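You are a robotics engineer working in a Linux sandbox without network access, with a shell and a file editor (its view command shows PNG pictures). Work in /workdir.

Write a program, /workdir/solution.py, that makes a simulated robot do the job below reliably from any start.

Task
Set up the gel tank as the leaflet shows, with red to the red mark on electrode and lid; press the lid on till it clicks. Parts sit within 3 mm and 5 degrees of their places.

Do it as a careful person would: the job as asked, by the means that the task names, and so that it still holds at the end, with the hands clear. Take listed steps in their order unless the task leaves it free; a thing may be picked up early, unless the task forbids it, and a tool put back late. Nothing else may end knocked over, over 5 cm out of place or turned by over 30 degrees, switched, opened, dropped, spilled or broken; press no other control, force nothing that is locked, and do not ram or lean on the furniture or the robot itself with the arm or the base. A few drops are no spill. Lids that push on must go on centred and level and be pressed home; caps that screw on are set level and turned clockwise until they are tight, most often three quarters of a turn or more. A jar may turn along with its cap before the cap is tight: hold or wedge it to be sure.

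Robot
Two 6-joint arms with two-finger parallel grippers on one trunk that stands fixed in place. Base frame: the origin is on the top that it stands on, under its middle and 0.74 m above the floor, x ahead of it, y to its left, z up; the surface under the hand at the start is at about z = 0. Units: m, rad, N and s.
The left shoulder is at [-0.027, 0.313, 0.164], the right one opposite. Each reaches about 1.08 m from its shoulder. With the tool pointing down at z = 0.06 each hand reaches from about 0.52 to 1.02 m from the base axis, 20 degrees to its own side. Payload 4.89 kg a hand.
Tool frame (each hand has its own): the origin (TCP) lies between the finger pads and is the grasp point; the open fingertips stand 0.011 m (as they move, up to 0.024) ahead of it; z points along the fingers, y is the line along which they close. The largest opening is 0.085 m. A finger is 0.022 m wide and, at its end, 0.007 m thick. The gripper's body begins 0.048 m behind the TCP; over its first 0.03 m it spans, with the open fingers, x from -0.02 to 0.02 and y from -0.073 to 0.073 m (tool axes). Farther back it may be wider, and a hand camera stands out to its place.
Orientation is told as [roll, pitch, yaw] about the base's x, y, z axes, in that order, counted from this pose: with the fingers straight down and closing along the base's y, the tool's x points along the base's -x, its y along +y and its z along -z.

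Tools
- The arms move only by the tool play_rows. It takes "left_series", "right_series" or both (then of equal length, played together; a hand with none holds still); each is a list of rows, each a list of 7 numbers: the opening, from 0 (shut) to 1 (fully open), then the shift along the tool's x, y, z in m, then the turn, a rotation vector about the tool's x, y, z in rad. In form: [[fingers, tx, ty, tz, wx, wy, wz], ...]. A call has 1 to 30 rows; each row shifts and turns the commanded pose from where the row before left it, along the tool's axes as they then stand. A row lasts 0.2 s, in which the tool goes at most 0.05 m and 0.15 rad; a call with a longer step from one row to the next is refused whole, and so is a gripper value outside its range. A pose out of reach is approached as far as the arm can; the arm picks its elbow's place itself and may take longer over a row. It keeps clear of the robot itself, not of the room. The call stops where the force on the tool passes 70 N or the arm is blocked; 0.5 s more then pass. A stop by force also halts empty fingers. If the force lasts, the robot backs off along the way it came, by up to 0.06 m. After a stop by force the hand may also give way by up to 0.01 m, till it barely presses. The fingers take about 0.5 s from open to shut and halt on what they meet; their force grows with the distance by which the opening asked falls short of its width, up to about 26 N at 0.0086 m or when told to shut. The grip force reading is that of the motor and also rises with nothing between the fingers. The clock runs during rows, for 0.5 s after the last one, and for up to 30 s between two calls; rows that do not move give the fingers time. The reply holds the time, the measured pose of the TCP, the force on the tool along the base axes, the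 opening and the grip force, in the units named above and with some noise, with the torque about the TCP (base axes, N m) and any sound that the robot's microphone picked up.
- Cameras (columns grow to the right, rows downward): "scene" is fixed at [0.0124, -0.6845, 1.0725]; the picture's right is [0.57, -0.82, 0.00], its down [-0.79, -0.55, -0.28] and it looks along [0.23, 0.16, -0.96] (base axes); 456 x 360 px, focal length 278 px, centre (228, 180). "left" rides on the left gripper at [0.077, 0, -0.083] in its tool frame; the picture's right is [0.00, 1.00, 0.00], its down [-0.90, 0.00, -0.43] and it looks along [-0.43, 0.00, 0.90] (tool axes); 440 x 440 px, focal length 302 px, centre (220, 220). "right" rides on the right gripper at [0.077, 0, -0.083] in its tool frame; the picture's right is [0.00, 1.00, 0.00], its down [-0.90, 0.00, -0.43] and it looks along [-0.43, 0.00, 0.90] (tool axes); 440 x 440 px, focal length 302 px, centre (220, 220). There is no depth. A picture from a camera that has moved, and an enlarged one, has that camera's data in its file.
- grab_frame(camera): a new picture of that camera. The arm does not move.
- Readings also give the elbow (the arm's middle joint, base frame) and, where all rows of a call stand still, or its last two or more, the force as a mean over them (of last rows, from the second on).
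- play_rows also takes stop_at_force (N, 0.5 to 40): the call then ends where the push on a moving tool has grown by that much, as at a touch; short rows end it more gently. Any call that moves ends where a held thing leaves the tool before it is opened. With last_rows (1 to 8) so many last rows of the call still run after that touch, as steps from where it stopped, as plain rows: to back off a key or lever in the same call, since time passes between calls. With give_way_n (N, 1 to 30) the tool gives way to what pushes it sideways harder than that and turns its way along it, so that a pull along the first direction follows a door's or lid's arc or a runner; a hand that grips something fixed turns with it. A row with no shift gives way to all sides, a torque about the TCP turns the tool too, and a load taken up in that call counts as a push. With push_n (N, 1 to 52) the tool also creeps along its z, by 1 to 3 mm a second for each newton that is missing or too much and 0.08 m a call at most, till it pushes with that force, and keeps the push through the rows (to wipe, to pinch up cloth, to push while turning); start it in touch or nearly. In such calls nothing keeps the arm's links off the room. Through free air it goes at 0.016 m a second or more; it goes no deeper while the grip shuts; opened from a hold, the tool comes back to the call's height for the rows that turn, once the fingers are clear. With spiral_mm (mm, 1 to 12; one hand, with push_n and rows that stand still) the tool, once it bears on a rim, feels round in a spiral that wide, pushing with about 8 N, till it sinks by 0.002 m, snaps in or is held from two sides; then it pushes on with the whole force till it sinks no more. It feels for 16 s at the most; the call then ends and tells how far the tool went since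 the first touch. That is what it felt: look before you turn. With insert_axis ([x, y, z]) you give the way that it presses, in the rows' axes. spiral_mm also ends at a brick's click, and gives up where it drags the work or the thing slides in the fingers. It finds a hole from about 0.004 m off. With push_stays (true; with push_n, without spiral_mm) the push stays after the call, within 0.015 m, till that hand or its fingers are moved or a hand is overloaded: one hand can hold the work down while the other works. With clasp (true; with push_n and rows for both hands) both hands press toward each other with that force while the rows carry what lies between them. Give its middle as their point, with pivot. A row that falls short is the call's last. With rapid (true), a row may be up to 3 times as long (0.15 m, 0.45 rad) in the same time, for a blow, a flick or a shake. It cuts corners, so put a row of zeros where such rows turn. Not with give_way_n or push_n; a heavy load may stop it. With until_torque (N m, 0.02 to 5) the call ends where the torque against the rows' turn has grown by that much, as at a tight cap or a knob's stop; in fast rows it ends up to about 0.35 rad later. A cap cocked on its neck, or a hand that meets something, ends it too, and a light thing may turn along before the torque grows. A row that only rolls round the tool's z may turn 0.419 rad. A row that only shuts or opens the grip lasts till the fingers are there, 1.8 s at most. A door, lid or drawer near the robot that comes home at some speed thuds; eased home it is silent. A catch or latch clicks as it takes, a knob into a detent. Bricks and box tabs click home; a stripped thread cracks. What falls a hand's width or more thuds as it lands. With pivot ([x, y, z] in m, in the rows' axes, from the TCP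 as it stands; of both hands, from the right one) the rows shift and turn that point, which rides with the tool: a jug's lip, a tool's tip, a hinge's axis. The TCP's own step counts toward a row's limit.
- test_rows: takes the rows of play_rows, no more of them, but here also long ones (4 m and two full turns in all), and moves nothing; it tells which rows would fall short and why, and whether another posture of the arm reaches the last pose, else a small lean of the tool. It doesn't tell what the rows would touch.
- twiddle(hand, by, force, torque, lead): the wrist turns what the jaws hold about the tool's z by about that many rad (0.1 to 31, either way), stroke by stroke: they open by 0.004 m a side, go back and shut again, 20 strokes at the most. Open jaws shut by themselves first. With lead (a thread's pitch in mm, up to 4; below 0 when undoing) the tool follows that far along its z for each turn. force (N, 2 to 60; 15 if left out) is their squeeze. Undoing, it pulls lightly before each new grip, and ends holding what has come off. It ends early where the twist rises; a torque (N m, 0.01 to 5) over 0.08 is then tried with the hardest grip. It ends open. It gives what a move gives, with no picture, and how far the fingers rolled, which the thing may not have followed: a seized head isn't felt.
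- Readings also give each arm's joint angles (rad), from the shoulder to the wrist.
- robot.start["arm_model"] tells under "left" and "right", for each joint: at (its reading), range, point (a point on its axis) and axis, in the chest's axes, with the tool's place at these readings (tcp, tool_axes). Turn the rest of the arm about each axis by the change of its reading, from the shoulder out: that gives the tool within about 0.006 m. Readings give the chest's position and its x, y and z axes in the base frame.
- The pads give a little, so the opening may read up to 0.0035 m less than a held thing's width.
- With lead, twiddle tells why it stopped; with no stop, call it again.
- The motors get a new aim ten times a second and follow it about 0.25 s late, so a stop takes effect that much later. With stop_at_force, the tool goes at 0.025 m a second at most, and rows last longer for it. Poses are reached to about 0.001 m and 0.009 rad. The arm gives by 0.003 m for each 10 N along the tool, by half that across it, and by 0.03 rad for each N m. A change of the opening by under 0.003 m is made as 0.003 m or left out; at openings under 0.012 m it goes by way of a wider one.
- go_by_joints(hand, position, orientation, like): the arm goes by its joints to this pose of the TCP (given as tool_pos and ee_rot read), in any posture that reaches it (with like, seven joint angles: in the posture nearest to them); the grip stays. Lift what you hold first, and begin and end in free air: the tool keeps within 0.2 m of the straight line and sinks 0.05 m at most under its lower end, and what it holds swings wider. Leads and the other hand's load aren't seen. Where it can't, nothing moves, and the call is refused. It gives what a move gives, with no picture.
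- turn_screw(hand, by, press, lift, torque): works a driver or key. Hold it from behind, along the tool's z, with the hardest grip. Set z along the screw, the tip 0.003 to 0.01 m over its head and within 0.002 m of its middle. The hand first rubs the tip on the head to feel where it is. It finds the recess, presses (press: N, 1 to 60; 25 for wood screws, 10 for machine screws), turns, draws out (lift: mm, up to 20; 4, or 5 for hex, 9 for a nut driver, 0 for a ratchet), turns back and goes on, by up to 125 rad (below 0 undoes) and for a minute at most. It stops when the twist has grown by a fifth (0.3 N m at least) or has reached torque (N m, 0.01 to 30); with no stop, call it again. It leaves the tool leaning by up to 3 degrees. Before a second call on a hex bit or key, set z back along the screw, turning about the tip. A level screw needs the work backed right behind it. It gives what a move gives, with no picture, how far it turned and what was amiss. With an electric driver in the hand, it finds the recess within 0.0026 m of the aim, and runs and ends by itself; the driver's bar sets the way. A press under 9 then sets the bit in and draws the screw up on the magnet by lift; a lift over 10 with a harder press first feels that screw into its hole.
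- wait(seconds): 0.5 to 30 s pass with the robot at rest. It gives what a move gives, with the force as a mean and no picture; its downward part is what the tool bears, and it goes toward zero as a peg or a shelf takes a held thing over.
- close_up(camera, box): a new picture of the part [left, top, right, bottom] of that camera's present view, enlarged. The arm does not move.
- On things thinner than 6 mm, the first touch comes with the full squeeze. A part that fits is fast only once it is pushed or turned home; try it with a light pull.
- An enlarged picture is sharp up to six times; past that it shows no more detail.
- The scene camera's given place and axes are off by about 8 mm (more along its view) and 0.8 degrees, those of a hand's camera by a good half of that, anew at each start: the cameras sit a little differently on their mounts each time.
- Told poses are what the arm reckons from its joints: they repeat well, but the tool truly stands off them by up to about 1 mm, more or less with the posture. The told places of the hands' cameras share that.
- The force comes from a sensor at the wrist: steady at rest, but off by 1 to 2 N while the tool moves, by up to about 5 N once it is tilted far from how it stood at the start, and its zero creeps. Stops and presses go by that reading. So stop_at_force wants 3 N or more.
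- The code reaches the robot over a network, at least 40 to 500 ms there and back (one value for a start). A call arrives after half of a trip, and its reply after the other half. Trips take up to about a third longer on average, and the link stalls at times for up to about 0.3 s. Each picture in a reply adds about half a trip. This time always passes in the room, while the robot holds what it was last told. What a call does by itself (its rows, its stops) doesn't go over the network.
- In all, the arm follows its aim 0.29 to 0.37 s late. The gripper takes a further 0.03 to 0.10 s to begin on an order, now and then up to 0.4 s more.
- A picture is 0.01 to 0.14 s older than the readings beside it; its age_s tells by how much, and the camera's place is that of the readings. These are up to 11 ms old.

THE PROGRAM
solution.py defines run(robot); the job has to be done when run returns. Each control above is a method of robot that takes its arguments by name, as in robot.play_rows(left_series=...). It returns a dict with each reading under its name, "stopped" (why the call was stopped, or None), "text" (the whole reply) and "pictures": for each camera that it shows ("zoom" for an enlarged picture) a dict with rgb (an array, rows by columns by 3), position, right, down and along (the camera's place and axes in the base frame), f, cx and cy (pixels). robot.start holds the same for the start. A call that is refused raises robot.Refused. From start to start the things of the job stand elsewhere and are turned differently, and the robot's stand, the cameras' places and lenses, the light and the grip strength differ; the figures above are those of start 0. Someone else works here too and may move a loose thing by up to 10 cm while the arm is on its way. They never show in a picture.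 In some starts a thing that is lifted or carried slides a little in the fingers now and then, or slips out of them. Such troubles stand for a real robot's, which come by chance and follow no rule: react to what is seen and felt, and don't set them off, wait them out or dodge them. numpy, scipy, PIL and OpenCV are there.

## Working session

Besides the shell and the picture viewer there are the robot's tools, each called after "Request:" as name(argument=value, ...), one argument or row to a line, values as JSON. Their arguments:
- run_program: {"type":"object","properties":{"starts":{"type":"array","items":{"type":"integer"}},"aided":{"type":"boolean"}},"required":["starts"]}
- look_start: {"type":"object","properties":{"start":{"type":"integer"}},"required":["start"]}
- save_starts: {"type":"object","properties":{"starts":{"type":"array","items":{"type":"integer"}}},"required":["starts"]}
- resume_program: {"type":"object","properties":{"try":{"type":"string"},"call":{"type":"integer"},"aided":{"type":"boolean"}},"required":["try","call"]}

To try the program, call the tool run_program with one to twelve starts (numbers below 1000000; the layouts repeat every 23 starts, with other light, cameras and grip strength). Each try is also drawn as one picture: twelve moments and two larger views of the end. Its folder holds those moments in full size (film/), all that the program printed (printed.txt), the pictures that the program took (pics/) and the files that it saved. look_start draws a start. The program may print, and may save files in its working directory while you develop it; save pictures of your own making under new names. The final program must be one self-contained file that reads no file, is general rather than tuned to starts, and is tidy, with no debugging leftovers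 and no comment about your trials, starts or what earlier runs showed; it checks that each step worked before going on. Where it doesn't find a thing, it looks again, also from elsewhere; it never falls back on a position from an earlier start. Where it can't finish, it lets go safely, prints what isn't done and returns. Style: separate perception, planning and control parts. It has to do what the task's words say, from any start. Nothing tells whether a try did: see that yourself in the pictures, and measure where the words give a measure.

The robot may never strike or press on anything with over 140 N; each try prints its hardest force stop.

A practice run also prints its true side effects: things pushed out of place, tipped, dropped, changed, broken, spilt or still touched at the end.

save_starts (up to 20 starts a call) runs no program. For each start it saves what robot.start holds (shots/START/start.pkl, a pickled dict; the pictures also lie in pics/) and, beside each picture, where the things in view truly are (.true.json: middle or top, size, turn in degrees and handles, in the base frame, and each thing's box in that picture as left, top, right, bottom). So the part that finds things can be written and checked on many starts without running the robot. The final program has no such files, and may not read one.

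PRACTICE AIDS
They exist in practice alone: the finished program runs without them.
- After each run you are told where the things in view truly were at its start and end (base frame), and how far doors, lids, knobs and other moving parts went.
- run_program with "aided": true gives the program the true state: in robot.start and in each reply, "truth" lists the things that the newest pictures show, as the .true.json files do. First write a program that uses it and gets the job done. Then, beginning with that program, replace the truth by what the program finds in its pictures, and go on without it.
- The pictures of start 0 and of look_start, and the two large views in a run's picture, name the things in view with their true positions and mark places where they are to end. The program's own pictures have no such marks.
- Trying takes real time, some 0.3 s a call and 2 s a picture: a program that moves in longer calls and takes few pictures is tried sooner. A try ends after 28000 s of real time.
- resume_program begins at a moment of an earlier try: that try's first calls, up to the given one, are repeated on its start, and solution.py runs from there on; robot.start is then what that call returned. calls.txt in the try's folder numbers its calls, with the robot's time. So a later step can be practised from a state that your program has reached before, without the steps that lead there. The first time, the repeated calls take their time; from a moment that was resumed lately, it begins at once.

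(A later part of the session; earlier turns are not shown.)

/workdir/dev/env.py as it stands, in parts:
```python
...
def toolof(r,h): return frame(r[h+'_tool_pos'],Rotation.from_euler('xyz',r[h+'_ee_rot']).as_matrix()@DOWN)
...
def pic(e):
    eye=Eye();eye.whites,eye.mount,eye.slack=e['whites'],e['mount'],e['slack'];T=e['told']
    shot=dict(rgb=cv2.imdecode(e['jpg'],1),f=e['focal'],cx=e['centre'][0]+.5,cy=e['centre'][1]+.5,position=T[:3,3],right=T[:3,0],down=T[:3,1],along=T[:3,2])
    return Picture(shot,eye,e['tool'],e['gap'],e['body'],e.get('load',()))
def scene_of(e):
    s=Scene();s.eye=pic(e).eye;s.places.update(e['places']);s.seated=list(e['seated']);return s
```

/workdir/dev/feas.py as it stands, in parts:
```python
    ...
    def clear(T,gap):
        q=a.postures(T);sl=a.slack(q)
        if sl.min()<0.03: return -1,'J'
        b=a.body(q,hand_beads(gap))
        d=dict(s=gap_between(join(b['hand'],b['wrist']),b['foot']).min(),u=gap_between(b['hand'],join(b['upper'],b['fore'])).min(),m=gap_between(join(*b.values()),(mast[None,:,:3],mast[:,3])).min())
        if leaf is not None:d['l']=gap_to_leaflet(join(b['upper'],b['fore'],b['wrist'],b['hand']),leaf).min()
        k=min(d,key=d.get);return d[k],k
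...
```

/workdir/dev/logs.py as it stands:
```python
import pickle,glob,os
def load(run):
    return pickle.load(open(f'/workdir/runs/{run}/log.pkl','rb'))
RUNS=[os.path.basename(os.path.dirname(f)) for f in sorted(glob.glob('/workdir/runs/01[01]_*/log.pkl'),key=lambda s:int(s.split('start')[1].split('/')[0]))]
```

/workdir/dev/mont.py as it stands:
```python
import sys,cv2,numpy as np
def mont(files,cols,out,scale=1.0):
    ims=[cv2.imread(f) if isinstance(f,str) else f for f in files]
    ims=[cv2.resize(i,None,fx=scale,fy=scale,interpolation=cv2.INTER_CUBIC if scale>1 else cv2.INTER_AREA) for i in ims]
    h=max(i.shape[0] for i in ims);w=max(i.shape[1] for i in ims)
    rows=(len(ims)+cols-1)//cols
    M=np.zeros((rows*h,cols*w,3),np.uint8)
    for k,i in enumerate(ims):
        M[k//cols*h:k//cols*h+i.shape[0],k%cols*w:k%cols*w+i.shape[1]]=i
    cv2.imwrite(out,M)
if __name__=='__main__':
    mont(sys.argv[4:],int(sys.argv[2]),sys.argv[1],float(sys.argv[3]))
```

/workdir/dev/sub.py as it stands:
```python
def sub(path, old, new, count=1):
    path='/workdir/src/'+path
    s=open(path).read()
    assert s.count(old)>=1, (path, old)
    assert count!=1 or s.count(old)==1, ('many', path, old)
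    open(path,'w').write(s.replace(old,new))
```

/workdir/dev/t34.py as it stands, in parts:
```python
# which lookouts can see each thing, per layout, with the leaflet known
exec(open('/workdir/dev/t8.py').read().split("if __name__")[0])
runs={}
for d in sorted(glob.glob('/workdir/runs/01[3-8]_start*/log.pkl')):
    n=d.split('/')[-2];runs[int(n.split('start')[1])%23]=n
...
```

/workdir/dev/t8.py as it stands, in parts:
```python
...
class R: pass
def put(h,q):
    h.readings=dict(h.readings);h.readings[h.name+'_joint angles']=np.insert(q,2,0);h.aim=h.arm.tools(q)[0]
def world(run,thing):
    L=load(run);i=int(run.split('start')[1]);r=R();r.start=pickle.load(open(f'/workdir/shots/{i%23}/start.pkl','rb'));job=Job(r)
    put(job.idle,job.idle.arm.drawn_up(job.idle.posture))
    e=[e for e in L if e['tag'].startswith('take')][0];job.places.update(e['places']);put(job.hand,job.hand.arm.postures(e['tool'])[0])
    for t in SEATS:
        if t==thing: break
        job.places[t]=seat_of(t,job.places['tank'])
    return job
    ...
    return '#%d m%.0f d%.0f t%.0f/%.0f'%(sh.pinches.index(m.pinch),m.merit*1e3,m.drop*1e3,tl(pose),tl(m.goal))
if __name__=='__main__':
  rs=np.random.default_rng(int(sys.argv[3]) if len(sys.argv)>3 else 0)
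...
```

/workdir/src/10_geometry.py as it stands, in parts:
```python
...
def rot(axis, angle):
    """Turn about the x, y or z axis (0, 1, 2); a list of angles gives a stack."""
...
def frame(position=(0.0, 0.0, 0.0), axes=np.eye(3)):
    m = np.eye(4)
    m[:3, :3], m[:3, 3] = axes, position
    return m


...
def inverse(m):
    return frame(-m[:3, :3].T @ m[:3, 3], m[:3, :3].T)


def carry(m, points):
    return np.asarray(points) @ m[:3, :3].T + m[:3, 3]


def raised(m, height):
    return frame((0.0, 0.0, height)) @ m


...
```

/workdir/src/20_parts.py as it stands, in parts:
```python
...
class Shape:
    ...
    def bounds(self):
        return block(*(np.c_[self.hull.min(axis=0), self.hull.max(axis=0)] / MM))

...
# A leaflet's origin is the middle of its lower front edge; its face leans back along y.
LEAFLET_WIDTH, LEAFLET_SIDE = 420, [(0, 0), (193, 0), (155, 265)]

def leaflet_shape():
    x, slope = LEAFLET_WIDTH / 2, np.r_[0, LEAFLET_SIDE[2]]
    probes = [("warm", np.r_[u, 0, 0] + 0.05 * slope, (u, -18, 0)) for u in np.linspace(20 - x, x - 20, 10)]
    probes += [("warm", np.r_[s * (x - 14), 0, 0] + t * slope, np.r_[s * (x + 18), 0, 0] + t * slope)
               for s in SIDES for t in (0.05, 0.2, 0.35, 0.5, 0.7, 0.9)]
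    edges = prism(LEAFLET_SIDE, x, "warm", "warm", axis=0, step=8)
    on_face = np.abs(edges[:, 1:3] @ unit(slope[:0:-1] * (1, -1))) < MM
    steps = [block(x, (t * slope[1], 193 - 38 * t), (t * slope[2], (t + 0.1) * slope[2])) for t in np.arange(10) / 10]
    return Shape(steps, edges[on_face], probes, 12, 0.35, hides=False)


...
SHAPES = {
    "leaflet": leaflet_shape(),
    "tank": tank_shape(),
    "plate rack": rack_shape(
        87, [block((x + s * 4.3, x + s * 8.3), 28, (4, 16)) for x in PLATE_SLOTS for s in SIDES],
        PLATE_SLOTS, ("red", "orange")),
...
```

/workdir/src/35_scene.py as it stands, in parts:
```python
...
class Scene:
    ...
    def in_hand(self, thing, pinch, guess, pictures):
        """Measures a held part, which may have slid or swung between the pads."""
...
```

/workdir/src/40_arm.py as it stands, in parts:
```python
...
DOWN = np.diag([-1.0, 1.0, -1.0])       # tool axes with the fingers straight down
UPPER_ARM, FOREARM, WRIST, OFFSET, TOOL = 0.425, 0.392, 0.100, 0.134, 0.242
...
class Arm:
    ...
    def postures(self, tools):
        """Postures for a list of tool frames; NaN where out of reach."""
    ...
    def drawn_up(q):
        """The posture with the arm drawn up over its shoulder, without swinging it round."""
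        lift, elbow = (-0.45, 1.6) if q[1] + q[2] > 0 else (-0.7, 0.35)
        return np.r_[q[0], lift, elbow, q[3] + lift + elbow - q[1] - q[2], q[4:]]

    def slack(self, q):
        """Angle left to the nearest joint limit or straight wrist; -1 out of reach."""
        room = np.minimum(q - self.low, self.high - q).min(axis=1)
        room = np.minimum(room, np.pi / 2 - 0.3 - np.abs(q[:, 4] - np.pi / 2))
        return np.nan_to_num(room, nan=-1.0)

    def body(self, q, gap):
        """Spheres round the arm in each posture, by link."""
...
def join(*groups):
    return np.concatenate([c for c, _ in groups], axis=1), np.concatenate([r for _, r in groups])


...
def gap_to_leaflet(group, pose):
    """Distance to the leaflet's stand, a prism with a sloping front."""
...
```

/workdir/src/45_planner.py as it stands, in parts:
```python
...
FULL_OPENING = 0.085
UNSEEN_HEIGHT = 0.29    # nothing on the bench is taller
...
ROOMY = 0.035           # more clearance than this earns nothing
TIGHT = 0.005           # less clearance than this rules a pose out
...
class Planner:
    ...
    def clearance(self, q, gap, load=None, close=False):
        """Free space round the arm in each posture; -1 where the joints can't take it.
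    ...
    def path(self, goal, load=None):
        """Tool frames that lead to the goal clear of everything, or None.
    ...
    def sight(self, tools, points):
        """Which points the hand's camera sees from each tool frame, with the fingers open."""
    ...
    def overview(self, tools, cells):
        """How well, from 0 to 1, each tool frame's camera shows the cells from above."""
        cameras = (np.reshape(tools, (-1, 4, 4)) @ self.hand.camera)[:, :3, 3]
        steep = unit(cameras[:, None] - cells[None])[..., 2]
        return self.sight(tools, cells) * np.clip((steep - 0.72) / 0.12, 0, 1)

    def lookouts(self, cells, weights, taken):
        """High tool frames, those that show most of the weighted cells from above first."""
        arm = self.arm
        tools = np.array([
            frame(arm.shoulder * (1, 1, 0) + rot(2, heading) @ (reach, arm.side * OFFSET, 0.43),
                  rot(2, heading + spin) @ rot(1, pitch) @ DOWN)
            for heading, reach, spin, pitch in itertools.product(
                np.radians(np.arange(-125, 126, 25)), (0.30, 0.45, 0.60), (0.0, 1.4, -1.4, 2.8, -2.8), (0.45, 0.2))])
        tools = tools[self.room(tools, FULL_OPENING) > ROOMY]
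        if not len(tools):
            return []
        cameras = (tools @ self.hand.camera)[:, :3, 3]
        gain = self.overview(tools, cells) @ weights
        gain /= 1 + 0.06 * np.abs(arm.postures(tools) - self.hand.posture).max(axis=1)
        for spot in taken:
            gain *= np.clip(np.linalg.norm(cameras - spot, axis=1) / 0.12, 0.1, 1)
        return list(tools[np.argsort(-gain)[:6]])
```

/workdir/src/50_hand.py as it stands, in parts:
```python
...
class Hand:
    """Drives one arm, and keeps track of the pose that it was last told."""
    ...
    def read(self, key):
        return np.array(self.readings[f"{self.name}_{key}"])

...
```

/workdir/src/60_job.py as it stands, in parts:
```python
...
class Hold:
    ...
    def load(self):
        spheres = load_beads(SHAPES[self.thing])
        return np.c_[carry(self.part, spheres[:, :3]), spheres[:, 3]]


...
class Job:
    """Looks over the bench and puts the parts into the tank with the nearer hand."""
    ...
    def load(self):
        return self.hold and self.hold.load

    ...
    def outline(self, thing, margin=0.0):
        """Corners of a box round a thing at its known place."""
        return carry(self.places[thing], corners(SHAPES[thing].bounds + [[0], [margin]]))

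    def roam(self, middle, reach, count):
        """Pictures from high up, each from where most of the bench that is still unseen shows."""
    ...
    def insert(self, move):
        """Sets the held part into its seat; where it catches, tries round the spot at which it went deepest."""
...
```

```bash
cd /workdir && for r in runs/02[01]_*; do echo $r $(grep -m1 "= True mount" $r/trace.txt | cut -c1-140) $(grep -c "= height" $r/trace.txt); done; cut -c1-200 runs/021_start137/trace.txt | sed -n '1,60p;244,280p'
```

```text
runs/020_start135 40.9 = True mount [ 3.4 -0.8 6.1] [ 8. -2.8 -1.3] err [-0.4 0.4 0.5] yaw 40.3/40.0 tilt 0.0/0 10
runs/020_start137 41.2 = True mount [-6.6 -2.3 -2.3] [4.2 1.7 0.5] err [-0.5 2.5 0.1] yaw 88.6/88.0 tilt 0.0/0 12
runs/020_start139 42.1 = True mount [-1.8 2.8 -2.5] [-3. -3.1 -4.7] err [2.1 0.5 1.1] yaw 132.4/133.0 tilt 0.0/0 3
runs/020_start140 45.8 = True mount [-0.3 -2.1 -0.8] [-5.5 6.4 9.8] err [-0.7 -0.6 -0.7] yaw 89.3/89.0 tilt 0.0/0 11
runs/020_start143 39.7 = True mount [ 2.1 -1.9 0.3] [ 0.1 -7.8 -3.7] err [ 2. -0.9 0.6] yaw 99.5/100.0 tilt 0.0/0 10
runs/020_start147 37.8 = True mount [ 1.8 -1.4 -5.1] [ 4.4 0.7 -1.9] err [-0.1 1.6 0.7] yaw 162.0/162.0 tilt 0.0/0 9
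runs/020_start149 43.5 = True mount [-2. 1.3 2.1] [ 0.7 -3.2 3.7] err [ 0.7 0.7 -0.1] yaw 177.7/178.0 tilt 0.0/0 9
runs/020_start151 59.1 = True mount [-1. -0.3 4.2] [-6.1 1.9 4.5] err [-1.2 0.7 -0.3] yaw 99.6/100.0 tilt 0.0/0 16
runs/021_start108 44.9 = True mount [4.5 1.4 2.7] [-6.8 1.4 -8. ] err [ 0.4 1.7 -0.8] yaw 72.6/72.0 tilt 0.0/0 9
runs/021_start114 54.6 = True mount [-0.1 -5.2 2.6] [ 2.4 -5.2 3.6] err [1. 0.9 0.3] yaw 88.7/88.0 tilt 0.0/0 9
runs/021_start116 41.8 = True mount [ 2.2 -5.8 -11.4] [-3.4 1.3 0.3] err [1.9 1.7 0.5] yaw 132.4/133.0 tilt 0.0/0 9
runs/021_start137 40.3 = True mount [-5.8 -2.1 -2.4] [ 4.8 -0.5 2.7] err [-0.6 2.5 0.2] yaw 88.4/88.0 tilt 0.0/0 18
runs/021_start138 49.2 = True mount [-2.7 1.6 0. ] [ 1.9 9.2 -4.1] err [-1. -0.7 0.1] yaw 169.0/169.0 tilt 0.0/0 10
runs/021_start139 42.1 = True mount [-1.9 3. -2.3] [-2.4 -3. -5. ] err [2. 0.5 0.8] yaw 132.4/133.0 tilt 0.0/0 9
runs/021_start144 46.5 = True mount [-0.2 0.2 -4.2] [-1.8 -5.3 -2.3] err [ 0. -0.8 -0. ] yaw 18.4/18.0 tilt 0.0/0 9
runs/021_start151 59.3 = True mount [-0.9 0.1 3.8] [-5.5 1.8 4.3] err [-1. 0.6 0.1] yaw 99.6/100.0 tilt 0.0/0 9
runs/021_start153 45.7 = True mount [-5.4 -3.3 -0.9] [ 1.6 3. -9. ] err [-1.2 -1.1 0. ] yaw -124.3/-125.0 tilt 0.0/0 9
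runs/021_start162 48.3 = True mount [ 1. -1.5 -0.4] [-2.6 5.2 -6.6] err [ 0.4 -0.8 -0.2] yaw 132.9/133.0 tilt 0.0/0 0
   1.1 > survey #3
   9.4  pic 0 roam
  14.8  pic 1 roam
  19.6  pic 2 roam
  19.6  accept leaflet 0.49/177 at [458.8 463.1  -0.1] err [ 1.5 -3.8 -0.6] yaw 46.0/46.0 tilt 0.0/0
  19.6  > check_from_above leaflet #9
  22.2   pic 3 roam
  25.1   pic 4 roam
  25.1   accept leaflet 0.56/263 at [467.  470.7  -0.1] err [ 9.5  3.6 -0.6] yaw 46.1/46.0 tilt 0.0/0
  25.1  accept tank 0.69/764 at [551.5 324.6  -0. ] err [-0.5 -2.4 -0. ] yaw 89.3/88.0 tilt 0.0/0
  25.1  > calibrate tank #13
  28.7   pic 5 look
  30.8   pic 6 look
  33.4   pic 7 look
  38.4   pic 8 look
  40.3   pic 9 look
  40.3   = True mount [-5.8 -2.1 -2.4] [ 4.8 -0.5  2.7] err [-0.6  2.5  0.2] yaw 88.4/88.0 tilt 0.0/0
  40.3  accept leaflet 0.59/381 moved 8.7mm 0.2deg err [ 1.5  7.4 -0.4] yaw 46.3/46.0 tilt 0.0/0
  40.3  accept plate rack 0.73/483 at [280.8 199.8   0. ] 
  40.3  > check_closely plate rack #23
  46.5   pic 10 look
  46.5   fill plate rack True [2.2 0.9 0.1] [('red e', 0.8, 'err [ 0.2  2.8 -0.4] y'), ('first', 0.88, 'err [0.4 2.4 0.1] yaw '), ('secon', 0.62, 'err [-0.2  2.6  0.1] y'), ('black', 0.87, 'err [ 0.6 
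  46.5   = True
  46.5  accept comb rack 0.83/251 at [753.7 519.4   0. ] 
  46.5  > check_closely comb rack #25
  54.1   pic 11 look
  54.1   fill comb rack True [ 1.4 -1.3 -0. ] [('purpl', 0.79, 'err [-1.9  2.  -0. ] y'), ('yello', 0.73, 'err [-1.5  2.2 -0. ] y'), ('green', 0.83, 'err [-1.4  1.9 -0. ] y')]
  54.1   = True
  54.1  accept lid 0.57/516 at [718.4 687.1  -0.2] err [-2.6  2.1 -0.2] yaw -129.0/-129.0 tilt 0.0/0
  54.1  > check_closely lid #27
  59.3   pic 12 look
  59.3   accept lid 0.85/213 moved 1.4mm 0.2deg err [-1.3  2.3  0. ] yaw -129.2/-129.0 tilt 0.0/0
  59.3   = True
  59.3  accept carrier 0.65/1442 at [404.9 131.5   0.1] err [-1.1  1.5  0.1] yaw 47.0/47.0 tilt 0.0/0
  59.3  > check_closely carrier #29
  65.0   pic 13 look
  65.0   accept carrier 0.83/296 moved 1.2mm 0.2deg err [-0.7  2.6 -0. ] yaw 46.7/47.0 tilt 0.0/0
  65.0   = True
  65.0 > shift red electrode #31
  65.0  > plan red electrode #31
  65.0   = direct True pinch 0 merit 0.069 drop 0.0 tilt 0/0 tip [ 0. -5. 37.]
  65.0  > take red electrode #31
  72.0   pic 14 take
  72.0   accept red electrode 0.82/67 moved 0.5mm 0.0deg err [-0.3  3.  -0.4] yaw 45.1/45.0 tilt 0.0/0
  81.8  > insert #39
  85.5   pic 15 hover
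  85.5   pic 16 hover
  85.5   in hand red electrode 0.62/120 shift [ 2.2 -2.1 -7.8] [-1.8  0.1  0.7] err [-0.5  2.9  0.2] yaw 89.1/88.0 tilt 1.6/1
  87.5   accept tank 0.89/116 moved 0.1mm 0.0deg err [-0.5  2.5  0.1] yaw 88.4/88.0 tilt 0.0/0
  87.5   > lower #43
  89.5      #46 play_rows STOP stopped in row 22 (left hand): the force on the tool changed by as much as was asked; the commanded pose now l  F [ 0.1 -0.1  1.2] gap 0.008
  94.7    = height 0.7
  98.9  pic 17 shift
  98.9  accept red electrode 0.78/66 moved 0.8mm 0.5deg err [-1.8  2.4  0.4] yaw 88.2/88.0 tilt 0.5/0
  98.9  sits red electrode [-0.  -0.   0.8]
  98.9 > shift black electrode #50
  98.9  > plan black electrode #50
  98.9   = direct True pinch 0 merit 0.070 drop 0.0 tilt 0/0 tip [ 0.  0. 37.]
  98.9  > take black electrode #50
 104.8   pic 18 take
 431.2    = height 9.6
 434.2   pic 68 hover
 434.2   pic 69 hover
 434.2   in hand yellow comb 0.61/72 shift [ 0.1  0.3 -0.1] [-0.  -0.1  0.1] err [-2.   4.   1.1] yaw 88.1/86.0 tilt 0.1/1
 436.1   accept tank 0.91/64 moved 0.1mm 0.0deg err [-0.9  2.9  0. ] yaw 88.2/88.0 tilt 0.0/0
 436.1   > lower #256
 438.2      #259 play_rows STOP stopped in row 24 (left hand): the force on the tool changed by as much as was asked; the commanded pose now l  F [-0.1 -0.1  1. ] gap 0.0048
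 443.7    = height 8.6
 446.8   pic 70 hover
 446.8   pic 71 hover
 446.8   in hand yellow comb 0.61/70 shift [0.  0.2 0.6] [-0.1 -0.   0.1] err [-2.6  4.   1. ] yaw 88.2/86.0 tilt 0.3/1
 448.7   accept tank 0.90/64 moved 0.2mm 0.0deg err [-1.   2.8  0. ] yaw 88.2/88.0 tilt 0.0/0
 448.7   > lower #264
 450.7      #267 play_rows STOP stopped in row 26 (left hand): the force on the tool changed by as much as was asked; the commanded pose now l  F [-0.6 -0.5  1.2] gap 0.0051
 456.6    = height 6.9
 459.7   pic 72 hover
 459.7   pic 73 hover
 459.7   in hand yellow comb 0.61/67 shift [0.2 0.1 0.4] [-0.2 -0.   0. ] err [-2.4  4.1  1.9] yaw 88.4/87.0 tilt 0.1/1
 461.7   accept tank 0.90/64 moved 0.3mm 0.0deg err [-0.2  2.9  0.1] yaw 88.2/88.0 tilt 0.0/0
 461.7   > lower #272
 463.7      #275 play_rows STOP stopped in row 19 (left hand): the force on the tool changed by as much as was asked; the commanded pose now l  F [ 0.3 -0.2  1.1] gap 0.0048
 468.3    = height 23.5
 469.9   !! Setback the yellow comb does not go into its seat
 469.9  > put_back #276
 472.4     #278 play_rows STOP stopped in row 13 (left hand): the force on the tool changed by as much as was asked; the commanded pose now l  F [ 0.7  1.4 -0.1] gap 0.0051
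 480.1  > search_for yellow comb #281
 482.6   pic 74 look
 485.6   pic 75 look
 485.6   > hunt yellow comb #285
 485.6    accept yellow comb 0.85/127 moved 9.4mm 1.2deg err [-1.4  2.1 -0.2] yaw 44.6/45.0 tilt 1.3/0
 485.6    = True
 489.4   pic 76 look
 492.1   pic 77 look
 495.3   pic 78 look
 495.3   accept yellow comb 0.80/201 moved 1.1mm 1.4deg err [-0.7  2.4 -0.9] yaw 45.1/45.0 tilt 0.0/0
 495.3  NOT SEATED yellow comb [ 164.8 -169.5  -26.9]
 495.3 > shift yellow comb #291
```

```bash
cd /workdir && export OMP_NUM_THREADS=1 OPENBLAS_NUM_THREADS=1 && cat > dev/t36.py <<'E'
# in-hand offset along the closing line, first measurement of each hold
UPTO=60;exec(open('/workdir/dev/env.py').read())
for d in sorted(glob.glob('/workdir/runs/02[01]_start*/log.pkl')):
    L=load(d.split('/')[-2]);out=[];prev=None
    for i,e in enumerate(L):
        if e['tag'].startswith('hover') and not L[i-1]['hold']:
            thing,part=e['hold'];sh=SHAPES[thing];ps=[pic(e)]+([pic(L[i+1])] if sh.small else [])
            ax=int(np.abs(part[1,:3]).argmax());pinch=[p for p in sh.pinches if p.axis==ax][0]
            s=scene_of(e).in_hand(thing,pinch,e['tool']@part,ps)
            m=sh.bounds[0];dd=(carry(inverse(e['tool'])@s.pose,m)-carry(part,m))*1e3
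            out.append('%s %.1f'%(thing[:3]+thing.split()[-1][0],dd[1]))
    print(d.split('/')[-2],' | '.join(out),flush=True)
E
python3 dev/t36.py
```

```text
020_start135 rede 0.1 | blae 0.1 | carc 1.6 | firg 0.1 | secg 0.4 | purc 0.2 | yelc 0.3 | grec 0.6 | lidl 1.6 | lidl 1.5
020_start137 rede 1.9 | blae 2.3 | carc 0.4 | firg 2.3 | secg 1.9 | purc 2.1 | yelc 2.1 | grec 1.9 | lidl 0.3 | lidl 0.4
020_start139 rede -0.5 | blae -0.0 | carc 1.6
020_start140 rede 0.7 | blae 0.7 | carc 1.1 | firg 0.3 | secg 0.6 | purc 0.3 | yelc 0.6 | grec 0.6 | lidl 0.6 | lidl 0.5
020_start143 rede 0.5 | blae 0.3 | carc 1.6 | firg 0.0 | secg 0.3 | purc 0.7 | purc 0.3 | yelc 0.6 | grec 0.6 | lidl 1.7
020_start147 rede 1.7 | blae 2.0 | carc 1.5 | firg -0.1 | firg -0.2 | secg -0.2 | purc 0.1 | yelc -0.3 | grec -0.1 | lidl 1.7
020_start149 rede 1.4 | blae 1.2 | carc -0.9 | firg 0.9 | secg 1.0 | purc 1.5 | yelc 1.1 | grec 0.9 | lidl -0.6
020_start151 rede 0.6 | blae 1.1 | blae -0.8 | carc 0.4 | firg 0.3 | secg 0.3 | purc 0.2 | yelc 0.4 | yelc 0.2 | grec 0.0 | lidl -0.2
021_start108 rede 1.5 | blae 1.1 | carc -0.3 | firg 1.3 | secg 1.7 | purc 1.7 | yelc 1.7 | grec 1.8 | lidl 0.1
021_start114 rede 0.4 | blae 0.6 | carc -1.0 | firg 0.4 | secg 1.0 | purc 0.8 | yelc 0.3 | grec 0.9 | lidl 1.1
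021_start116 rede 0.4 | blae 0.4 | carc 1.6 | firg 0.6 | secg 0.3 | purc 0.6 | yelc 0.7 | grec 0.3 | lidl 1.8
021_start137 rede 2.2 | blae 2.4 | carc 1.1 | firg 2.1 | secg 2.2 | purc 2.3 | yelc 2.0 | yelc 2.2 | grec 2.2 | lidl 0.1
021_start138 rede -0.3 | blae -1.3 | carc 0.2 | firg -1.0 | secg -0.8 | purc -1.0 | yelc -0.9 | grec -1.2 | lidl -1.2
021_start139 rede -0.5 | blae -0.0 | carc 1.0 | firg -0.3 | secg -0.4 | purc -0.4 | yelc -0.2 | grec -0.5 | lidl -0.8
021_start144 rede -0.6 | blae -0.3 | carc -1.2 | firg -0.8 | secg -0.5 | purc -0.4 | yelc -0.4 | grec -0.8 | lidl 0.4
021_start151 rede 0.3 | blae -0.5 | carc 0.8 | firg 0.4 | secg 0.6 | purc 0.4 | yelc 0.5 | grec 0.5 | lidl 0.5
021_start153 rede -1.3 | blae -1.2 | carc 0.2 | firg -1.2 | secg -1.3 | purc -1.3 | yelc -1.2 | grec -1.1 | lidl -0.5
021_start162 
```

```bash
cd /workdir && export OMP_NUM_THREADS=1 OPENBLAS_NUM_THREADS=1 && cat > dev/e.py <<'E'
import sys;sys.path.insert(0,'/workdir/dev')
from sub import sub
sub('20_parts.py','[(0, 0), (193, 0), (155, 265)]','[(0, 0), (193, 0), (152, 265)]')
sub('20_parts.py','193 - 38 * t','193 - 41 * t')
sub('45_planner.py','''                np.radians(np.arange(-125, 126, 25)), (0.30, 0.45, 0.60), (0.0, 1.4, -1.4, 2.8, -2.8), (0.45, 0.2))])
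        tools = tools[self.room(tools, FULL_OPENING) > ROOMY]
        if not len(tools):
            return []
        cameras = (tools @ self.hand.camera)[:, :3, 3]
        gain = self.overview(tools, cells) @ weights
''','''                np.radians(np.arange(-125, 126, 25)), (0.30, 0.45, 0.60, 0.70), (0.0, 1.4, -1.4, 2.8, -2.8),
                (0.45, 0.2))])
        room = self.room(tools, FULL_OPENING)
        tools, room = tools[room > 2 * TIGHT], room[room > 2 * TIGHT]
        if not len(tools):
            return []
        cameras = (tools @ self.hand.camera)[:, :3, 3]
        gain = self.overview(tools, cells) @ weights * np.minimum(room / ROOMY, 1)
''')
E
python3 dev/e.py && cat > dev/t37.py <<'E'
# survey lookouts per layout: after how many each thing is well in view (leaflet known from the 4th on)
exec(open('/workdir/dev/t8.py').read().split("if __name__")[0])
runs={}
for d in sorted(glob.glob('/workdir/runs/01[3-8]_start*/log.pkl')):
    n=d.split('/')[-2];runs[int(n.split('start')[1])%23]=n
for k in sorted(runs)[int(sys.argv[1])::2]:
    job=world(runs[k],'red electrode');pl=job.planner;P=dict(job.places);arm=pl.arm
    things=('leaflet','tank','plate rack','comb rack','lid','carrier');pts={t:job.outline(t) for t in things[1:]}
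    put(job.hand,job.hand.arm.postures(raised(Hand(R0(k),job.hand.name).pose,.08))[0]) if False else None
    ticks = np.arange(-0.75, 0.76, 0.05);middle=job.focus
    cells = middle + np.array(list(itertools.product(ticks, ticks, [0.02])))
    weights = np.exp(-(np.linalg.norm(cells - middle, axis=1) / .5) ** 4)
    cells, weights, taken = cells[weights > 0.02], weights[weights > 0.02], []
    first={t:[] for t in pts}
    for n in range(20):
        job.places.clear()
        if n>=3: job.places['leaflet']=P['leaflet']
        tool=pl.lookouts(cells,weights,taken)[0];put(job.hand,arm.postures(tool)[0])
        weights = weights * (1 - 0.85 * pl.overview(tool, cells)[0]);taken.append((tool@job.hand.camera)[:3,3])
        job.places['leaflet']=P['leaflet']
        for t in pts:
            if pl.sight(tool,pts[t]).mean()>.85 and pl.overview(tool,pts[t]).mean()>.4: first[t].append(n)
    print(k,' | '.join('%s %s'%(t[:5],first[t][:4]) for t in pts),flush=True)
E
(python3 dev/t37.py 0 > /tmp/a0 & python3 dev/t37.py 1 > /tmp/a1; wait; cat /tmp/a0 /tmp/a1 | sort -n)
```

```text
0 tank [0, 12] | plate [1, 7] | comb  [0, 2, 3] | lid [3, 15] | carri [1, 7]
1 tank [1, 11] | plate [] | comb  [0, 2, 4, 10] | lid [2, 10, 19] | carri [0, 1, 5, 9]
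2 tank [3, 6] | plate [1, 4, 8, 15] | comb  [3, 6, 10] | lid [0, 3, 6, 13] | carri [0, 1, 15]
3 tank [0, 12] | plate [4, 7, 8, 16] | comb  [0, 3, 5, 9] | lid [0, 1, 3, 9] | carri [4, 7, 8, 14]
4 tank [13, 16] | plate [1, 5, 7, 14] | comb  [0, 4, 11] | lid [0, 11] | carri [7, 14, 19]
5 tank [0, 2, 12, 13] | plate [0, 1, 7, 16] | comb  [5, 12] | lid [] | carri [4, 7, 16]
6 tank [0, 2] | plate [2, 5, 12, 14] | comb  [3, 11] | lid [1, 6] | carri [5, 14]
7 tank [0] | plate [0, 3, 6, 10] | comb  [1, 4, 8, 12] | lid [1, 18, 19] | carri [3, 10, 14]
8 tank [0, 2] | plate [17] | comb  [1, 5, 11, 15] | lid [1, 5, 11] | carri [0, 3, 12, 17]
9 tank [0, 1, 14] | plate [1, 8, 14, 18] | comb  [2, 5, 12, 13] | lid [2, 9, 12] | carri [4, 8, 11, 14]
10 tank [15] | plate [0, 1, 13, 17] | comb  [2, 7, 12, 15] | lid [] | carri [1, 6, 17]
11 tank [12] | plate [] | comb  [2, 6, 10, 12] | lid [10, 14] | carri [0, 9, 12]
12 tank [0] | plate [0, 2, 6, 12] | comb  [1, 3, 13, 18] | lid [3, 8, 13, 18] | carri [0, 2, 6, 9]
13 tank [0] | plate [0, 1, 6] | comb  [2, 8, 12] | lid [5, 12, 16] | carri [1, 4, 13]
14 tank [0, 2, 14] | plate [3, 6, 10, 16] | comb  [1, 4, 9, 12] | lid [1, 9] | carri [0, 6, 13, 16]
15 tank [2, 7, 11] | plate [0, 1] | comb  [7, 11, 16, 18] | lid [2, 16] | carri [4, 15]
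16 tank [0] | plate [3] | comb  [0, 2, 4, 7] | lid [0, 4, 14] | carri [0, 3, 14]
17 tank [12] | plate [3, 7, 14, 18] | comb  [0, 1, 4, 6] | lid [1, 4, 16] | carri [2, 3, 7, 9]
18 tank [0, 1, 3, 11] | plate [0, 2, 5, 9] | comb  [1, 6, 19] | lid [1, 6, 10, 19] | carri [0, 2, 5, 9]
19 tank [1, 4, 19] | plate [0, 2, 11] | comb  [1, 6, 13] | lid [6, 13] | carri [0, 2, 4, 7]
20 tank [0, 12] | plate [1, 5, 7, 10] | comb  [2, 8, 14, 16] | lid [2, 8, 12, 16] | carri [1, 5, 11, 13]
21 tank [0] | plate [2, 5, 11, 14] | comb  [0, 3, 6, 18] | lid [0, 1, 6] | carri [2, 5, 7, 11]
22 tank [0] | plate [0, 10, 15] | comb  [1, 6, 12, 14] | lid [6, 12] | carri [0, 2, 4, 7]
```

```bash
cd /workdir && export OMP_NUM_THREADS=1 OPENBLAS_NUM_THREADS=1 && cat > dev/t37.py <<'E'
# survey lookouts per layout: after how many each thing has been shown from above (leaflet known from the 4th on)
exec(open('/workdir/dev/t8.py').read().split("if __name__")[0])
runs={}
for d in sorted(glob.glob('/workdir/runs/01[3-8]_start*/log.pkl')):
    n=d.split('/')[-2];runs[int(n.split('start')[1])%23]=n
rs=np.random.default_rng(1)
for k in sorted(runs)[int(sys.argv[1])::2]:
  job=world(runs[k],'red electrode');pl=job.planner;P=dict(job.places);arm=pl.arm
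  things=('tank','plate rack','comb rack','lid','carrier');pts={t:job.outline(t) for t in things};res={t:[] for t in things}
  for rep in range(3):
    ticks = np.arange(-0.75, 0.76, 0.05);middle=job.focus+np.r_[rs.normal(0,.04,2),0]
    cells = middle + np.array(list(itertools.product(ticks, ticks, [0.02])))
    weights = np.exp(-(np.linalg.norm(cells - middle, axis=1) / .5) ** 4)
    cells, weights, taken = cells[weights > 0.02], weights[weights > 0.02], []
    cov={t:np.zeros(8) for t in pts};first={t:99 for t in pts}
    for n in range(20):
        job.places.clear()
        if n>=3: job.places['leaflet']=P['leaflet']
        tool=pl.lookouts(cells,weights,taken)[0];put(job.hand,arm.postures(tool)[0])
        weights = weights * (1 - 0.85 * pl.overview(tool, cells)[0]);taken.append((tool@job.hand.camera)[:3,3])
        job.places['leaflet']=P['leaflet']
        for t in pts:
            cov[t]=np.maximum(cov[t],pl.overview(tool,pts[t])[0])
            if (cov[t]>.3).sum()>=7: first[t]=min(first[t],n)
        if max(first.values())<99: break
    for t in pts: res[t].append(first[t])
  print(k,' | '.join('%s %s'%(t[:5],res[t]) for t in pts),flush=True)
E
(python3 dev/t37.py 0 > /tmp/a0 & python3 dev/t37.py 1 > /tmp/a1; wait; cat /tmp/a0 /tmp/a1 | sort -n); for r in runs/01[3-8]_* runs/02*; do echo -n "$(basename $r):$(awk '/> shift/{exit} /pic .* roam/{n++} END{print n}' $r/trace.txt) "; done
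```

```text
0 tank [2, 1, 1] | plate [1, 2, 2] | comb  [2, 1, 1] | lid [3, 1, 3] | carri [0, 0, 0]
1 tank [1, 0, 1] | plate [3, 3, 3] | comb  [0, 1, 0] | lid [2, 1, 2] | carri [0, 0, 0]
2 tank [4, 2, 2] | plate [0, 1, 1] | comb  [4, 2, 2] | lid [1, 2, 2] | carri [0, 0, 0]
3 tank [0, 0, 0] | plate [3, 3, 3] | comb  [1, 1, 1] | lid [1, 1, 1] | carri [3, 3, 3]
4 tank [0, 2, 0] | plate [2, 5, 2] | comb  [3, 0, 0] | lid [1, 0, 0] | carri [7, 5, 2]
5 tank [0, 0, 0] | plate [0, 0, 0] | comb  [5, 1, 1] | lid [9, 7, 7] | carri [3, 2, 5]
6 tank [1, 2, 0] | plate [4, 2, 2] | comb  [0, 0, 1] | lid [0, 1, 3] | carri [1, 2, 4]
7 tank [0, 0, 0] | plate [1, 0, 0] | comb  [2, 1, 3] | lid [2, 1, 6] | carri [5, 3, 2]
8 tank [0, 1, 1] | plate [1, 3, 3] | comb  [3, 0, 0] | lid [8, 2, 2] | carri [0, 1, 1]
9 tank [0, 0, 0] | plate [0, 1, 2] | comb  [4, 5, 1] | lid [4, 2, 1] | carri [3, 4, 6]
10 tank [5, 4, 2] | plate [0, 0, 0] | comb  [1, 4, 5] | lid [1, 4, 2] | carri [3, 3, 1]
11 tank [3, 2, 1] | plate [1, 0, 0] | comb  [3, 7, 1] | lid [2, 7, 5] | carri [0, 0, 0]
12 tank [0, 0, 0] | plate [1, 0, 1] | comb  [2, 1, 0] | lid [6, 3, 3] | carri [0, 0, 1]
13 tank [0, 2, 0] | plate [0, 0, 1] | comb  [1, 2, 2] | lid [1, 2, 5] | carri [2, 1, 1]
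14 tank [0, 0, 0] | plate [2, 3, 0] | comb  [1, 1, 1] | lid [1, 1, 4] | carri [0, 0, 0]
15 tank [6, 1, 2] | plate [0, 0, 0] | comb  [6, 5, 7] | lid [8, 10, 2] | carri [4, 4, 4]
16 tank [0, 0, 0] | plate [3, 1, 2] | comb  [0, 2, 1] | lid [0, 2, 1] | carri [0, 0, 0]
17 tank [2, 0, 0] | plate [5, 2, 3] | comb  [0, 0, 0] | lid [1, 1, 1] | carri [2, 2, 3]
18 tank [1, 1, 1] | plate [0, 0, 0] | comb  [1, 1, 1] | lid [1, 1, 1] | carri [0, 0, 0]
19 tank [0, 0, 0] | plate [2, 0, 0] | comb  [1, 2, 4] | lid [4, 4, 4] | carri [0, 1, 1]
20 tank [0, 0, 0] | plate [2, 1, 1] | comb  [1, 3, 2] | lid [1, 3, 2] | carri [2, 1, 1]
21 tank [0, 0, 0] | plate [2, 1, 3] | comb  [0, 0, 0] | lid [0, 0, 0] | carri [2, 1, 3]
22 tank [0, 0, 1] | plate [2, 2, 1] | comb  [1, 1, 3] | lid [3, 1, 3] | carri [0, 0, 0]
013_start0:14 013_start3:5 014_start0:4 014_start1:15 014_start10:3 014_start11:14 014_start12:16 014_start2:3 014_start4:4 014_start5:4 014_start6:14 014_start7:6 014_start8:3 014_start9:6 015_start11:16 015_start13:5 015_start14:33 015_start15:7 015_start16:5 015_start17:32 015_start18:5 015_start19:29 015_start20:14 015_start21:25 015_start22:5 015_start6:5 016_start1:7 016_start10:5 016_start11:9 016_start12:8 016_start13:31 016_start14:8 016_start17:6 016_start19:29 016_start20:13 016_start21:5 016_start3:7 016_start7:8 017_start100:5 017_start101:7 017_start102:7 017_start103:5 017_start104:5 017_start105:5 017_start106:5 017_start107:5 017_start108:5 017_start109:5 017_start110:5 017_start111:5 018_start112:5 018_start113:5 018_start114:5 018_start115:5 018_start116:5 018_start117:5 018_start118:5 018_start119:5 018_start120:6 018_start126:5 018_start128:6 018_start134:5 020_start135:5 020_start137:5 020_start139:5 020_start140:5 020_start143:10 020_start147:6 020_start149:5 020_start151:5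 021_start108:5 021_start114:5 021_start116:5 021_start137:5 021_start138:5 021_start139:5 021_start144:5 021_start151:5 021_start153:6 021_start162:16 
```

```bash
cd /workdir && export OMP_NUM_THREADS=1 OPENBLAS_NUM_THREADS=1 && cat > dev/t38.py <<'E'
exec(open('/workdir/dev/t8.py').read().split("if __name__")[0])
runs={}
for d in sorted(glob.glob('/workdir/runs/01[3-8]_start*/log.pkl')):
    n=d.split('/')[-2];runs[int(n.split('start')[1])%23]=n
for k in sorted(runs):
    job=world(runs[k],'red electrode');pl=job.planner;P=dict(job.places);arm=pl.arm;out=[]
    job.places.clear()
    for reach in (.3,.45,.6,.7):
      for pitch in (.45,.2):
        tools = np.array([frame(arm.shoulder * (1, 1, 0) + rot(2, heading) @ (reach, arm.side * OFFSET, 0.43),rot(2, heading + spin) @ rot(1, pitch) @ DOWN)
            for heading, spin in itertools.product(np.radians(np.arange(-125, 126, 5)), (0.0, 1.4, -1.4, 2.8, -2.8))])
        q=arm.postures(tools);q=q[pl.clearance(q,.085)>.01]
        if not len(q): out.append('  -');continue
        b=arm.body(q,.085);out.append('%3.0f(%.2f)'%(1e3*gap_to_leaflet(join(b['upper'],b['fore']),P['leaflet']).min(),q[:,1].max()))
    print(k,*out)
E
python3 dev/t38.py
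```

```text
0 245(-0.15) 248(-0.30) 251(0.21) 252(0.05) 239(0.74) 249(0.45) 193(0.85) 245(0.69)
1 -81(-0.15) -79(-0.30) -78(0.21) -79(0.05) -80(0.74) -78(0.45) -83(0.86) -79(0.69)
2 280(-0.15) 283(-0.30) 286(0.21) 287(0.05) 268(0.74) 285(0.45) 222(0.86) 281(0.69)
3 -79(-0.15) -79(-0.30) -76(0.21) -76(0.05) -79(0.74) -79(0.45) -79(0.85) -79(0.69)
4  -8(-0.15)   0(-0.30)   4(0.21)   4(0.05) -21(0.74)   2(0.45) -37(0.85) -17(0.69)
5  81(-0.15)  91(-0.30)  94(0.21)  95(0.05)  54(0.74)  89(0.45)  30(0.85)  62(0.69)
6 264(-0.15) 268(-0.30) 271(0.21) 272(0.05) 256(0.74) 269(0.45) 209(0.86) 265(0.69)
7 278(-0.15) 285(-0.30) 288(0.21) 289(0.05) 271(0.74) 287(0.45) 224(0.86) 283(0.69)
8 -34(-0.15) -31(-0.30) -32(0.21) -30(0.05) -51(0.74) -38(0.45) -58(0.86) -48(0.69)
9 -79(-0.15) -78(-0.30) -76(0.21) -75(0.05) -82(0.74) -80(0.45) -80(0.86) -81(0.69)
10 293(-0.15) 297(-0.30) 299(0.21) 301(0.05) 281(0.74) 298(0.45) 235(0.85) 294(0.69)
11 211(-0.15) 214(-0.30) 217(0.21) 218(0.05) 210(0.74) 216(0.45) 166(0.86) 212(0.69)
12 -78(-0.15) -77(-0.30) -78(0.21) -76(0.05) -81(0.74) -79(0.45) -80(0.86) -81(0.69)
13 295(-0.15) 299(-0.30) 301(0.21) 303(0.05) 282(0.74) 300(0.45) 235(0.86) 296(0.69)
14 -80(-0.15) -79(-0.30) -78(0.21) -79(0.05) -79(0.74) -78(0.45) -83(0.86) -79(0.69)
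15 241(-0.15) 244(-0.30) 247(0.21) 248(0.05) 236(0.74) 245(0.45) 190(0.85) 241(0.69)
16 -79(-0.15) -57(-0.30) -76(0.21) -61(0.05) -82(0.74) -72(0.45) -79(0.86) -78(0.69)
17 -61(-0.15) -58(-0.30) -53(0.21) -52(0.05) -62(0.74) -55(0.45) -64(0.85) -61(0.69)
18  61(-0.15)  65(-0.30)  65(0.21)  66(0.05)  27(0.74)  57(0.45)   5(0.86)  33(0.69)
19 -71(-0.15) -71(-0.30) -70(0.21) -69(0.05) -70(0.74) -69(0.45) -73(0.86) -70(0.69)
20 128(-0.15) 142(-0.30) 146(0.21) 147(0.05)  98(0.74) 143(0.45)  70(0.86) 109(0.69)
21 -80(-0.15) -78(-0.30) -78(0.21) -78(0.05) -78(0.74) -78(0.45) -79(0.86) -80(0.69)
22 -64(-0.15) -63(-0.30) -60(0.21) -59(0.05) -65(0.74) -62(0.45) -66(0.86) -65(0.69)
```

```bash
cd /workdir && export OMP_NUM_THREADS=1 OPENBLAS_NUM_THREADS=1 && cat > dev/t39.py <<'E'
# true clearance to the leaflet during the first lookouts, when it is not known yet
exec(open('/workdir/dev/t8.py').read().split("if __name__")[0])
import json
runs={}
for d in sorted(glob.glob('/workdir/runs/01[3-8]_start*/log.pkl')):
    n=d.split('/')[-2];runs[int(n.split('start')[1])%23]=n
rs=np.random.default_rng(1)
for k in sorted(runs)[int(sys.argv[1])::2]:
  P=dict(world(runs[k],'red electrode').places);out=[]
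  for s in [s for s in range(k,70,23) if os.path.exists(f'/workdir/shots/{s}')]*2:
    r=R();r.start=pickle.load(open(f'/workdir/shots/{s}/start.pkl','rb'));job=Job(r);pl=job.planner;arm=pl.arm
    put(job.idle,job.idle.arm.drawn_up(job.idle.posture))
    put(job.hand,arm.postures(raised(job.hand.aim,max(UNSEEN_HEIGHT+.09-job.hand.aim[2,3],0)))[0]);job.hand.opening=.085
    job.focus=job.focus+np.r_[rs.normal(0,.02,2),0]
    rec=[]
    def travel(goal):
        path=pl.path(goal)
        if path is None: return False
        q=arm.postures(path);b=arm.body(q,.085);rec.append((gap_to_leaflet(join(b['upper'],b['fore'],b['wrist'],b['hand']),P['leaflet']).min(),np.degrees(q[-1,0]*arm.side)))
        put(job.hand,q[-1]);return True
    class Pic: pass
    def picture():
        p=Pic();p.camera=job.hand.aim@job.hand.camera;return p
    job.travel=travel;job.picture=picture;type(job.hand).pose=property(lambda h:h.aim if hasattr(h,'aim') else toolof(h.readings,h.name))
    list(job.roam(job.focus,.5,3))
    out.append(' '.join('%.0f@%.0f'%(a*1e3,b) for a,b in rec))
  print(k,' | '.join(out),flush=True)
E
(python3 dev/t39.py 0 > /tmp/a0 & python3 dev/t39.py 1 > /tmp/a1; wait; cat /tmp/a0 /tmp/a1 | sort -n)
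```

```text
0 116@-25 165@-83 220@58 | 116@-25 159@-75 197@33 | 116@-25 160@-63 186@33 | 116@-25 159@-75 197@33
1 85@-12 129@-34 29@17 | 90@0 38@25 42@-25 | 85@-12 129@-34 29@17 | 90@-12 129@-34 28@17
2 150@-25 156@37 177@-17 | 198@-50 162@12 169@-42 | 252@-33 249@33 250@-108 | 150@-25 172@0 177@-41 | 151@-13 166@-63 162@6 | 252@-33 249@33 250@-108
3 71@-9 95@13 97@-33 | 70@-9 118@-62 95@13 | 71@-9 95@13 100@-29 | 68@0 -12@63 2@3
4 157@-12 185@-8 95@41 | 137@-9 202@13 209@-62 | 157@-12 245@-34 106@17 | 130@-12 245@-34 106@17
5 130@0 201@-8 225@-62 | 143@21 239@-3 156@41 | 130@0 201@-8 225@-62 | 127@21 275@-3 178@16
6 234@-38 164@-19 169@-63 | 160@-13 167@33 203@-63 | 165@-25 171@-75 214@33 | 234@-38 164@-19 169@-63 | 211@-8 159@6 165@-66 | 165@-25 171@-75 214@33
7 230@-50 174@0 174@-100 | 230@-50 174@0 162@-17 | 230@-50 174@0 156@-50 | 172@-13 163@6 163@-38 | 177@-25 153@-25 153@25 | 177@-25 180@-75 167@37
8 160@0 191@-8 198@-62 | 156@0 123@25 135@-62 | 159@-12 225@-34 134@17 | 159@-12 225@-34 134@17
9 84@-12 165@-34 95@17 | 84@-12 165@-34 96@17 | 84@-12 165@-34 95@17 | 84@-12 165@-34 96@17
10 177@12 176@34 164@-17 | 215@-50 181@0 181@-100 | 177@12 176@34 164@-17 | 215@-50 181@0 155@-50
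11 128@-25 156@-58 193@58 | 128@-25 152@-75 177@33 | 128@-25 156@-58 187@34 | 128@-25 151@-63 162@67
12 98@0 139@0 143@-12 | 100@-34 163@-12 158@-17 | 98@0 139@0 143@-12 | 100@-34 163@-12 158@-17
13 182@-25 183@25 182@-75 | 212@0 182@-50 205@33 | 182@-25 183@25 182@-75 | 275@0 210@-38 192@59
14 102@0 139@0 144@-12 | 115@0 149@-17 83@35 | 105@0 139@0 144@-12 | 115@-37 177@-33 114@16
15 136@0 174@-63 147@19 | 194@-16 223@-66 210@42 | 126@12 160@34 188@-17 | 136@0 174@-63 147@19 | 144@-13 156@42 183@-63 | 138@0 155@-13 145@3
16 102@-12 140@-29 99@23 | 90@0 95@25 99@-17 | 103@0 107@8 65@59 | 90@0 119@-25 113@13
17 117@-12 107@16 115@-34 | 142@-12 71@17 77@-34 | 117@-12 184@-34 71@17 | 142@-12 185@-34 71@17
18 187@-9 303@-33 251@16 | 140@-9 248@22 253@-33 | 187@-9 303@-33 251@16 | 140@-9 180@17 190@-3
19 117@0 146@0 149@8 | 103@0 137@-62 144@-8 | 117@0 146@0 60@50 | 103@0 133@-8 151@-62
20 122@-4 338@-28 184@19 | 156@-9 314@-3 275@22 | 132@-4 330@-28 245@21 | 156@-9 294@-33 262@22
21 83@-12 127@13 134@-31 | 90@-12 126@19 132@-29 | 77@25 105@0 55@41 | 90@-12 168@-34 77@17
22 91@-37 97@-8 102@-29 | 59@-12 156@-34 32@17 | 94@0 71@8 2@63 | 59@-12 70@16 79@-34
```

```bash
cd /workdir && export OMP_NUM_THREADS=1 OPENBLAS_NUM_THREADS=1 && cat > dev/t38.py <<'E'
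UPTO=60;exec(open('/workdir/dev/env.py').read())
Ls={}
for d in sorted(glob.glob('/workdir/runs/01[5-9]_start*/log.pkl')+glob.glob('/workdir/runs/02*/log.pkl')):
    n=d.split('/')[-2];k=int(n.split('start')[1])
    if k%23 in (0,2,6,7,10,11,13,15) or k in Ls: continue
    L=load(n)
    if L and 'leaflet' in L[-1]['places']: Ls[k]=L[-1]['places']['leaflet']
arm=ARMS['left']
for swing in (.1,.3,.4,.5,.7):
  out=[]
  for reach in (.3,.45,.6,.7):
    tools = np.array([frame(arm.shoulder * (1, 1, 0) + rot(2, heading) @ (reach, arm.side * OFFSET, 0.43),rot(2, heading + spin) @ rot(1, pitch) @ DOWN)
            for heading, spin,pitch in itertools.product(np.radians(np.arange(-125, 126, 5)), (0.0, 1.4, -1.4, 2.8, -2.8),(.45,.2))])
    q=arm.postures(tools);q=q[(arm.slack(q)>.04)&(q[:,0]>-swing)];b=arm.body(q,.085)
    g=sorted((round(1e3*gap_to_leaflet(join(b['upper'],b['fore'],b['shoulder']),T).min()),k) for k,T in Ls.items())
    out.append('%.2f: %s'%(reach,g[:3]))
  print(swing,*out)
E
python3 dev/t38.py
```

```text
0.1 0.30: [(12, 108), (27, 16), (38, 162)] 0.45: [(17, 108), (31, 16), (39, 162)] 0.60: [(19, 108), (34, 16), (38, 162)] 0.70: [(20, 108), (35, 16), (40, 162)]
0.3 0.30: [(12, 108), (27, 16), (30, 162)] 0.45: [(17, 108), (30, 162), (31, 1)] 0.60: [(19, 108), (29, 162), (30, 1)] 0.70: [(20, 108), (22, 162), (23, 1)]
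0.4 0.30: [(12, 108), (25, 162), (26, 1)] 0.45: [(17, 108), (24, 162), (25, 1)] 0.60: [(19, 108), (22, 162), (23, 1)] 0.70: [(12, 162), (13, 1), (16, 139)]
0.5 0.30: [(12, 108), (19, 162), (20, 1)] 0.45: [(17, 108), (19, 162), (20, 1)] 0.60: [(13, 162), (14, 1), (17, 139)] 0.70: [(3, 162), (4, 1), (7, 114)]
0.7 0.30: [(-8, 162), (-7, 1), (-3, 139)] 0.45: [(-8, 162), (-7, 1), (-3, 139)] 0.60: [(-17, 162), (-16, 1), (-14, 114)] 0.70: [(-16, 162), (-15, 1), (-15, 22)]
```

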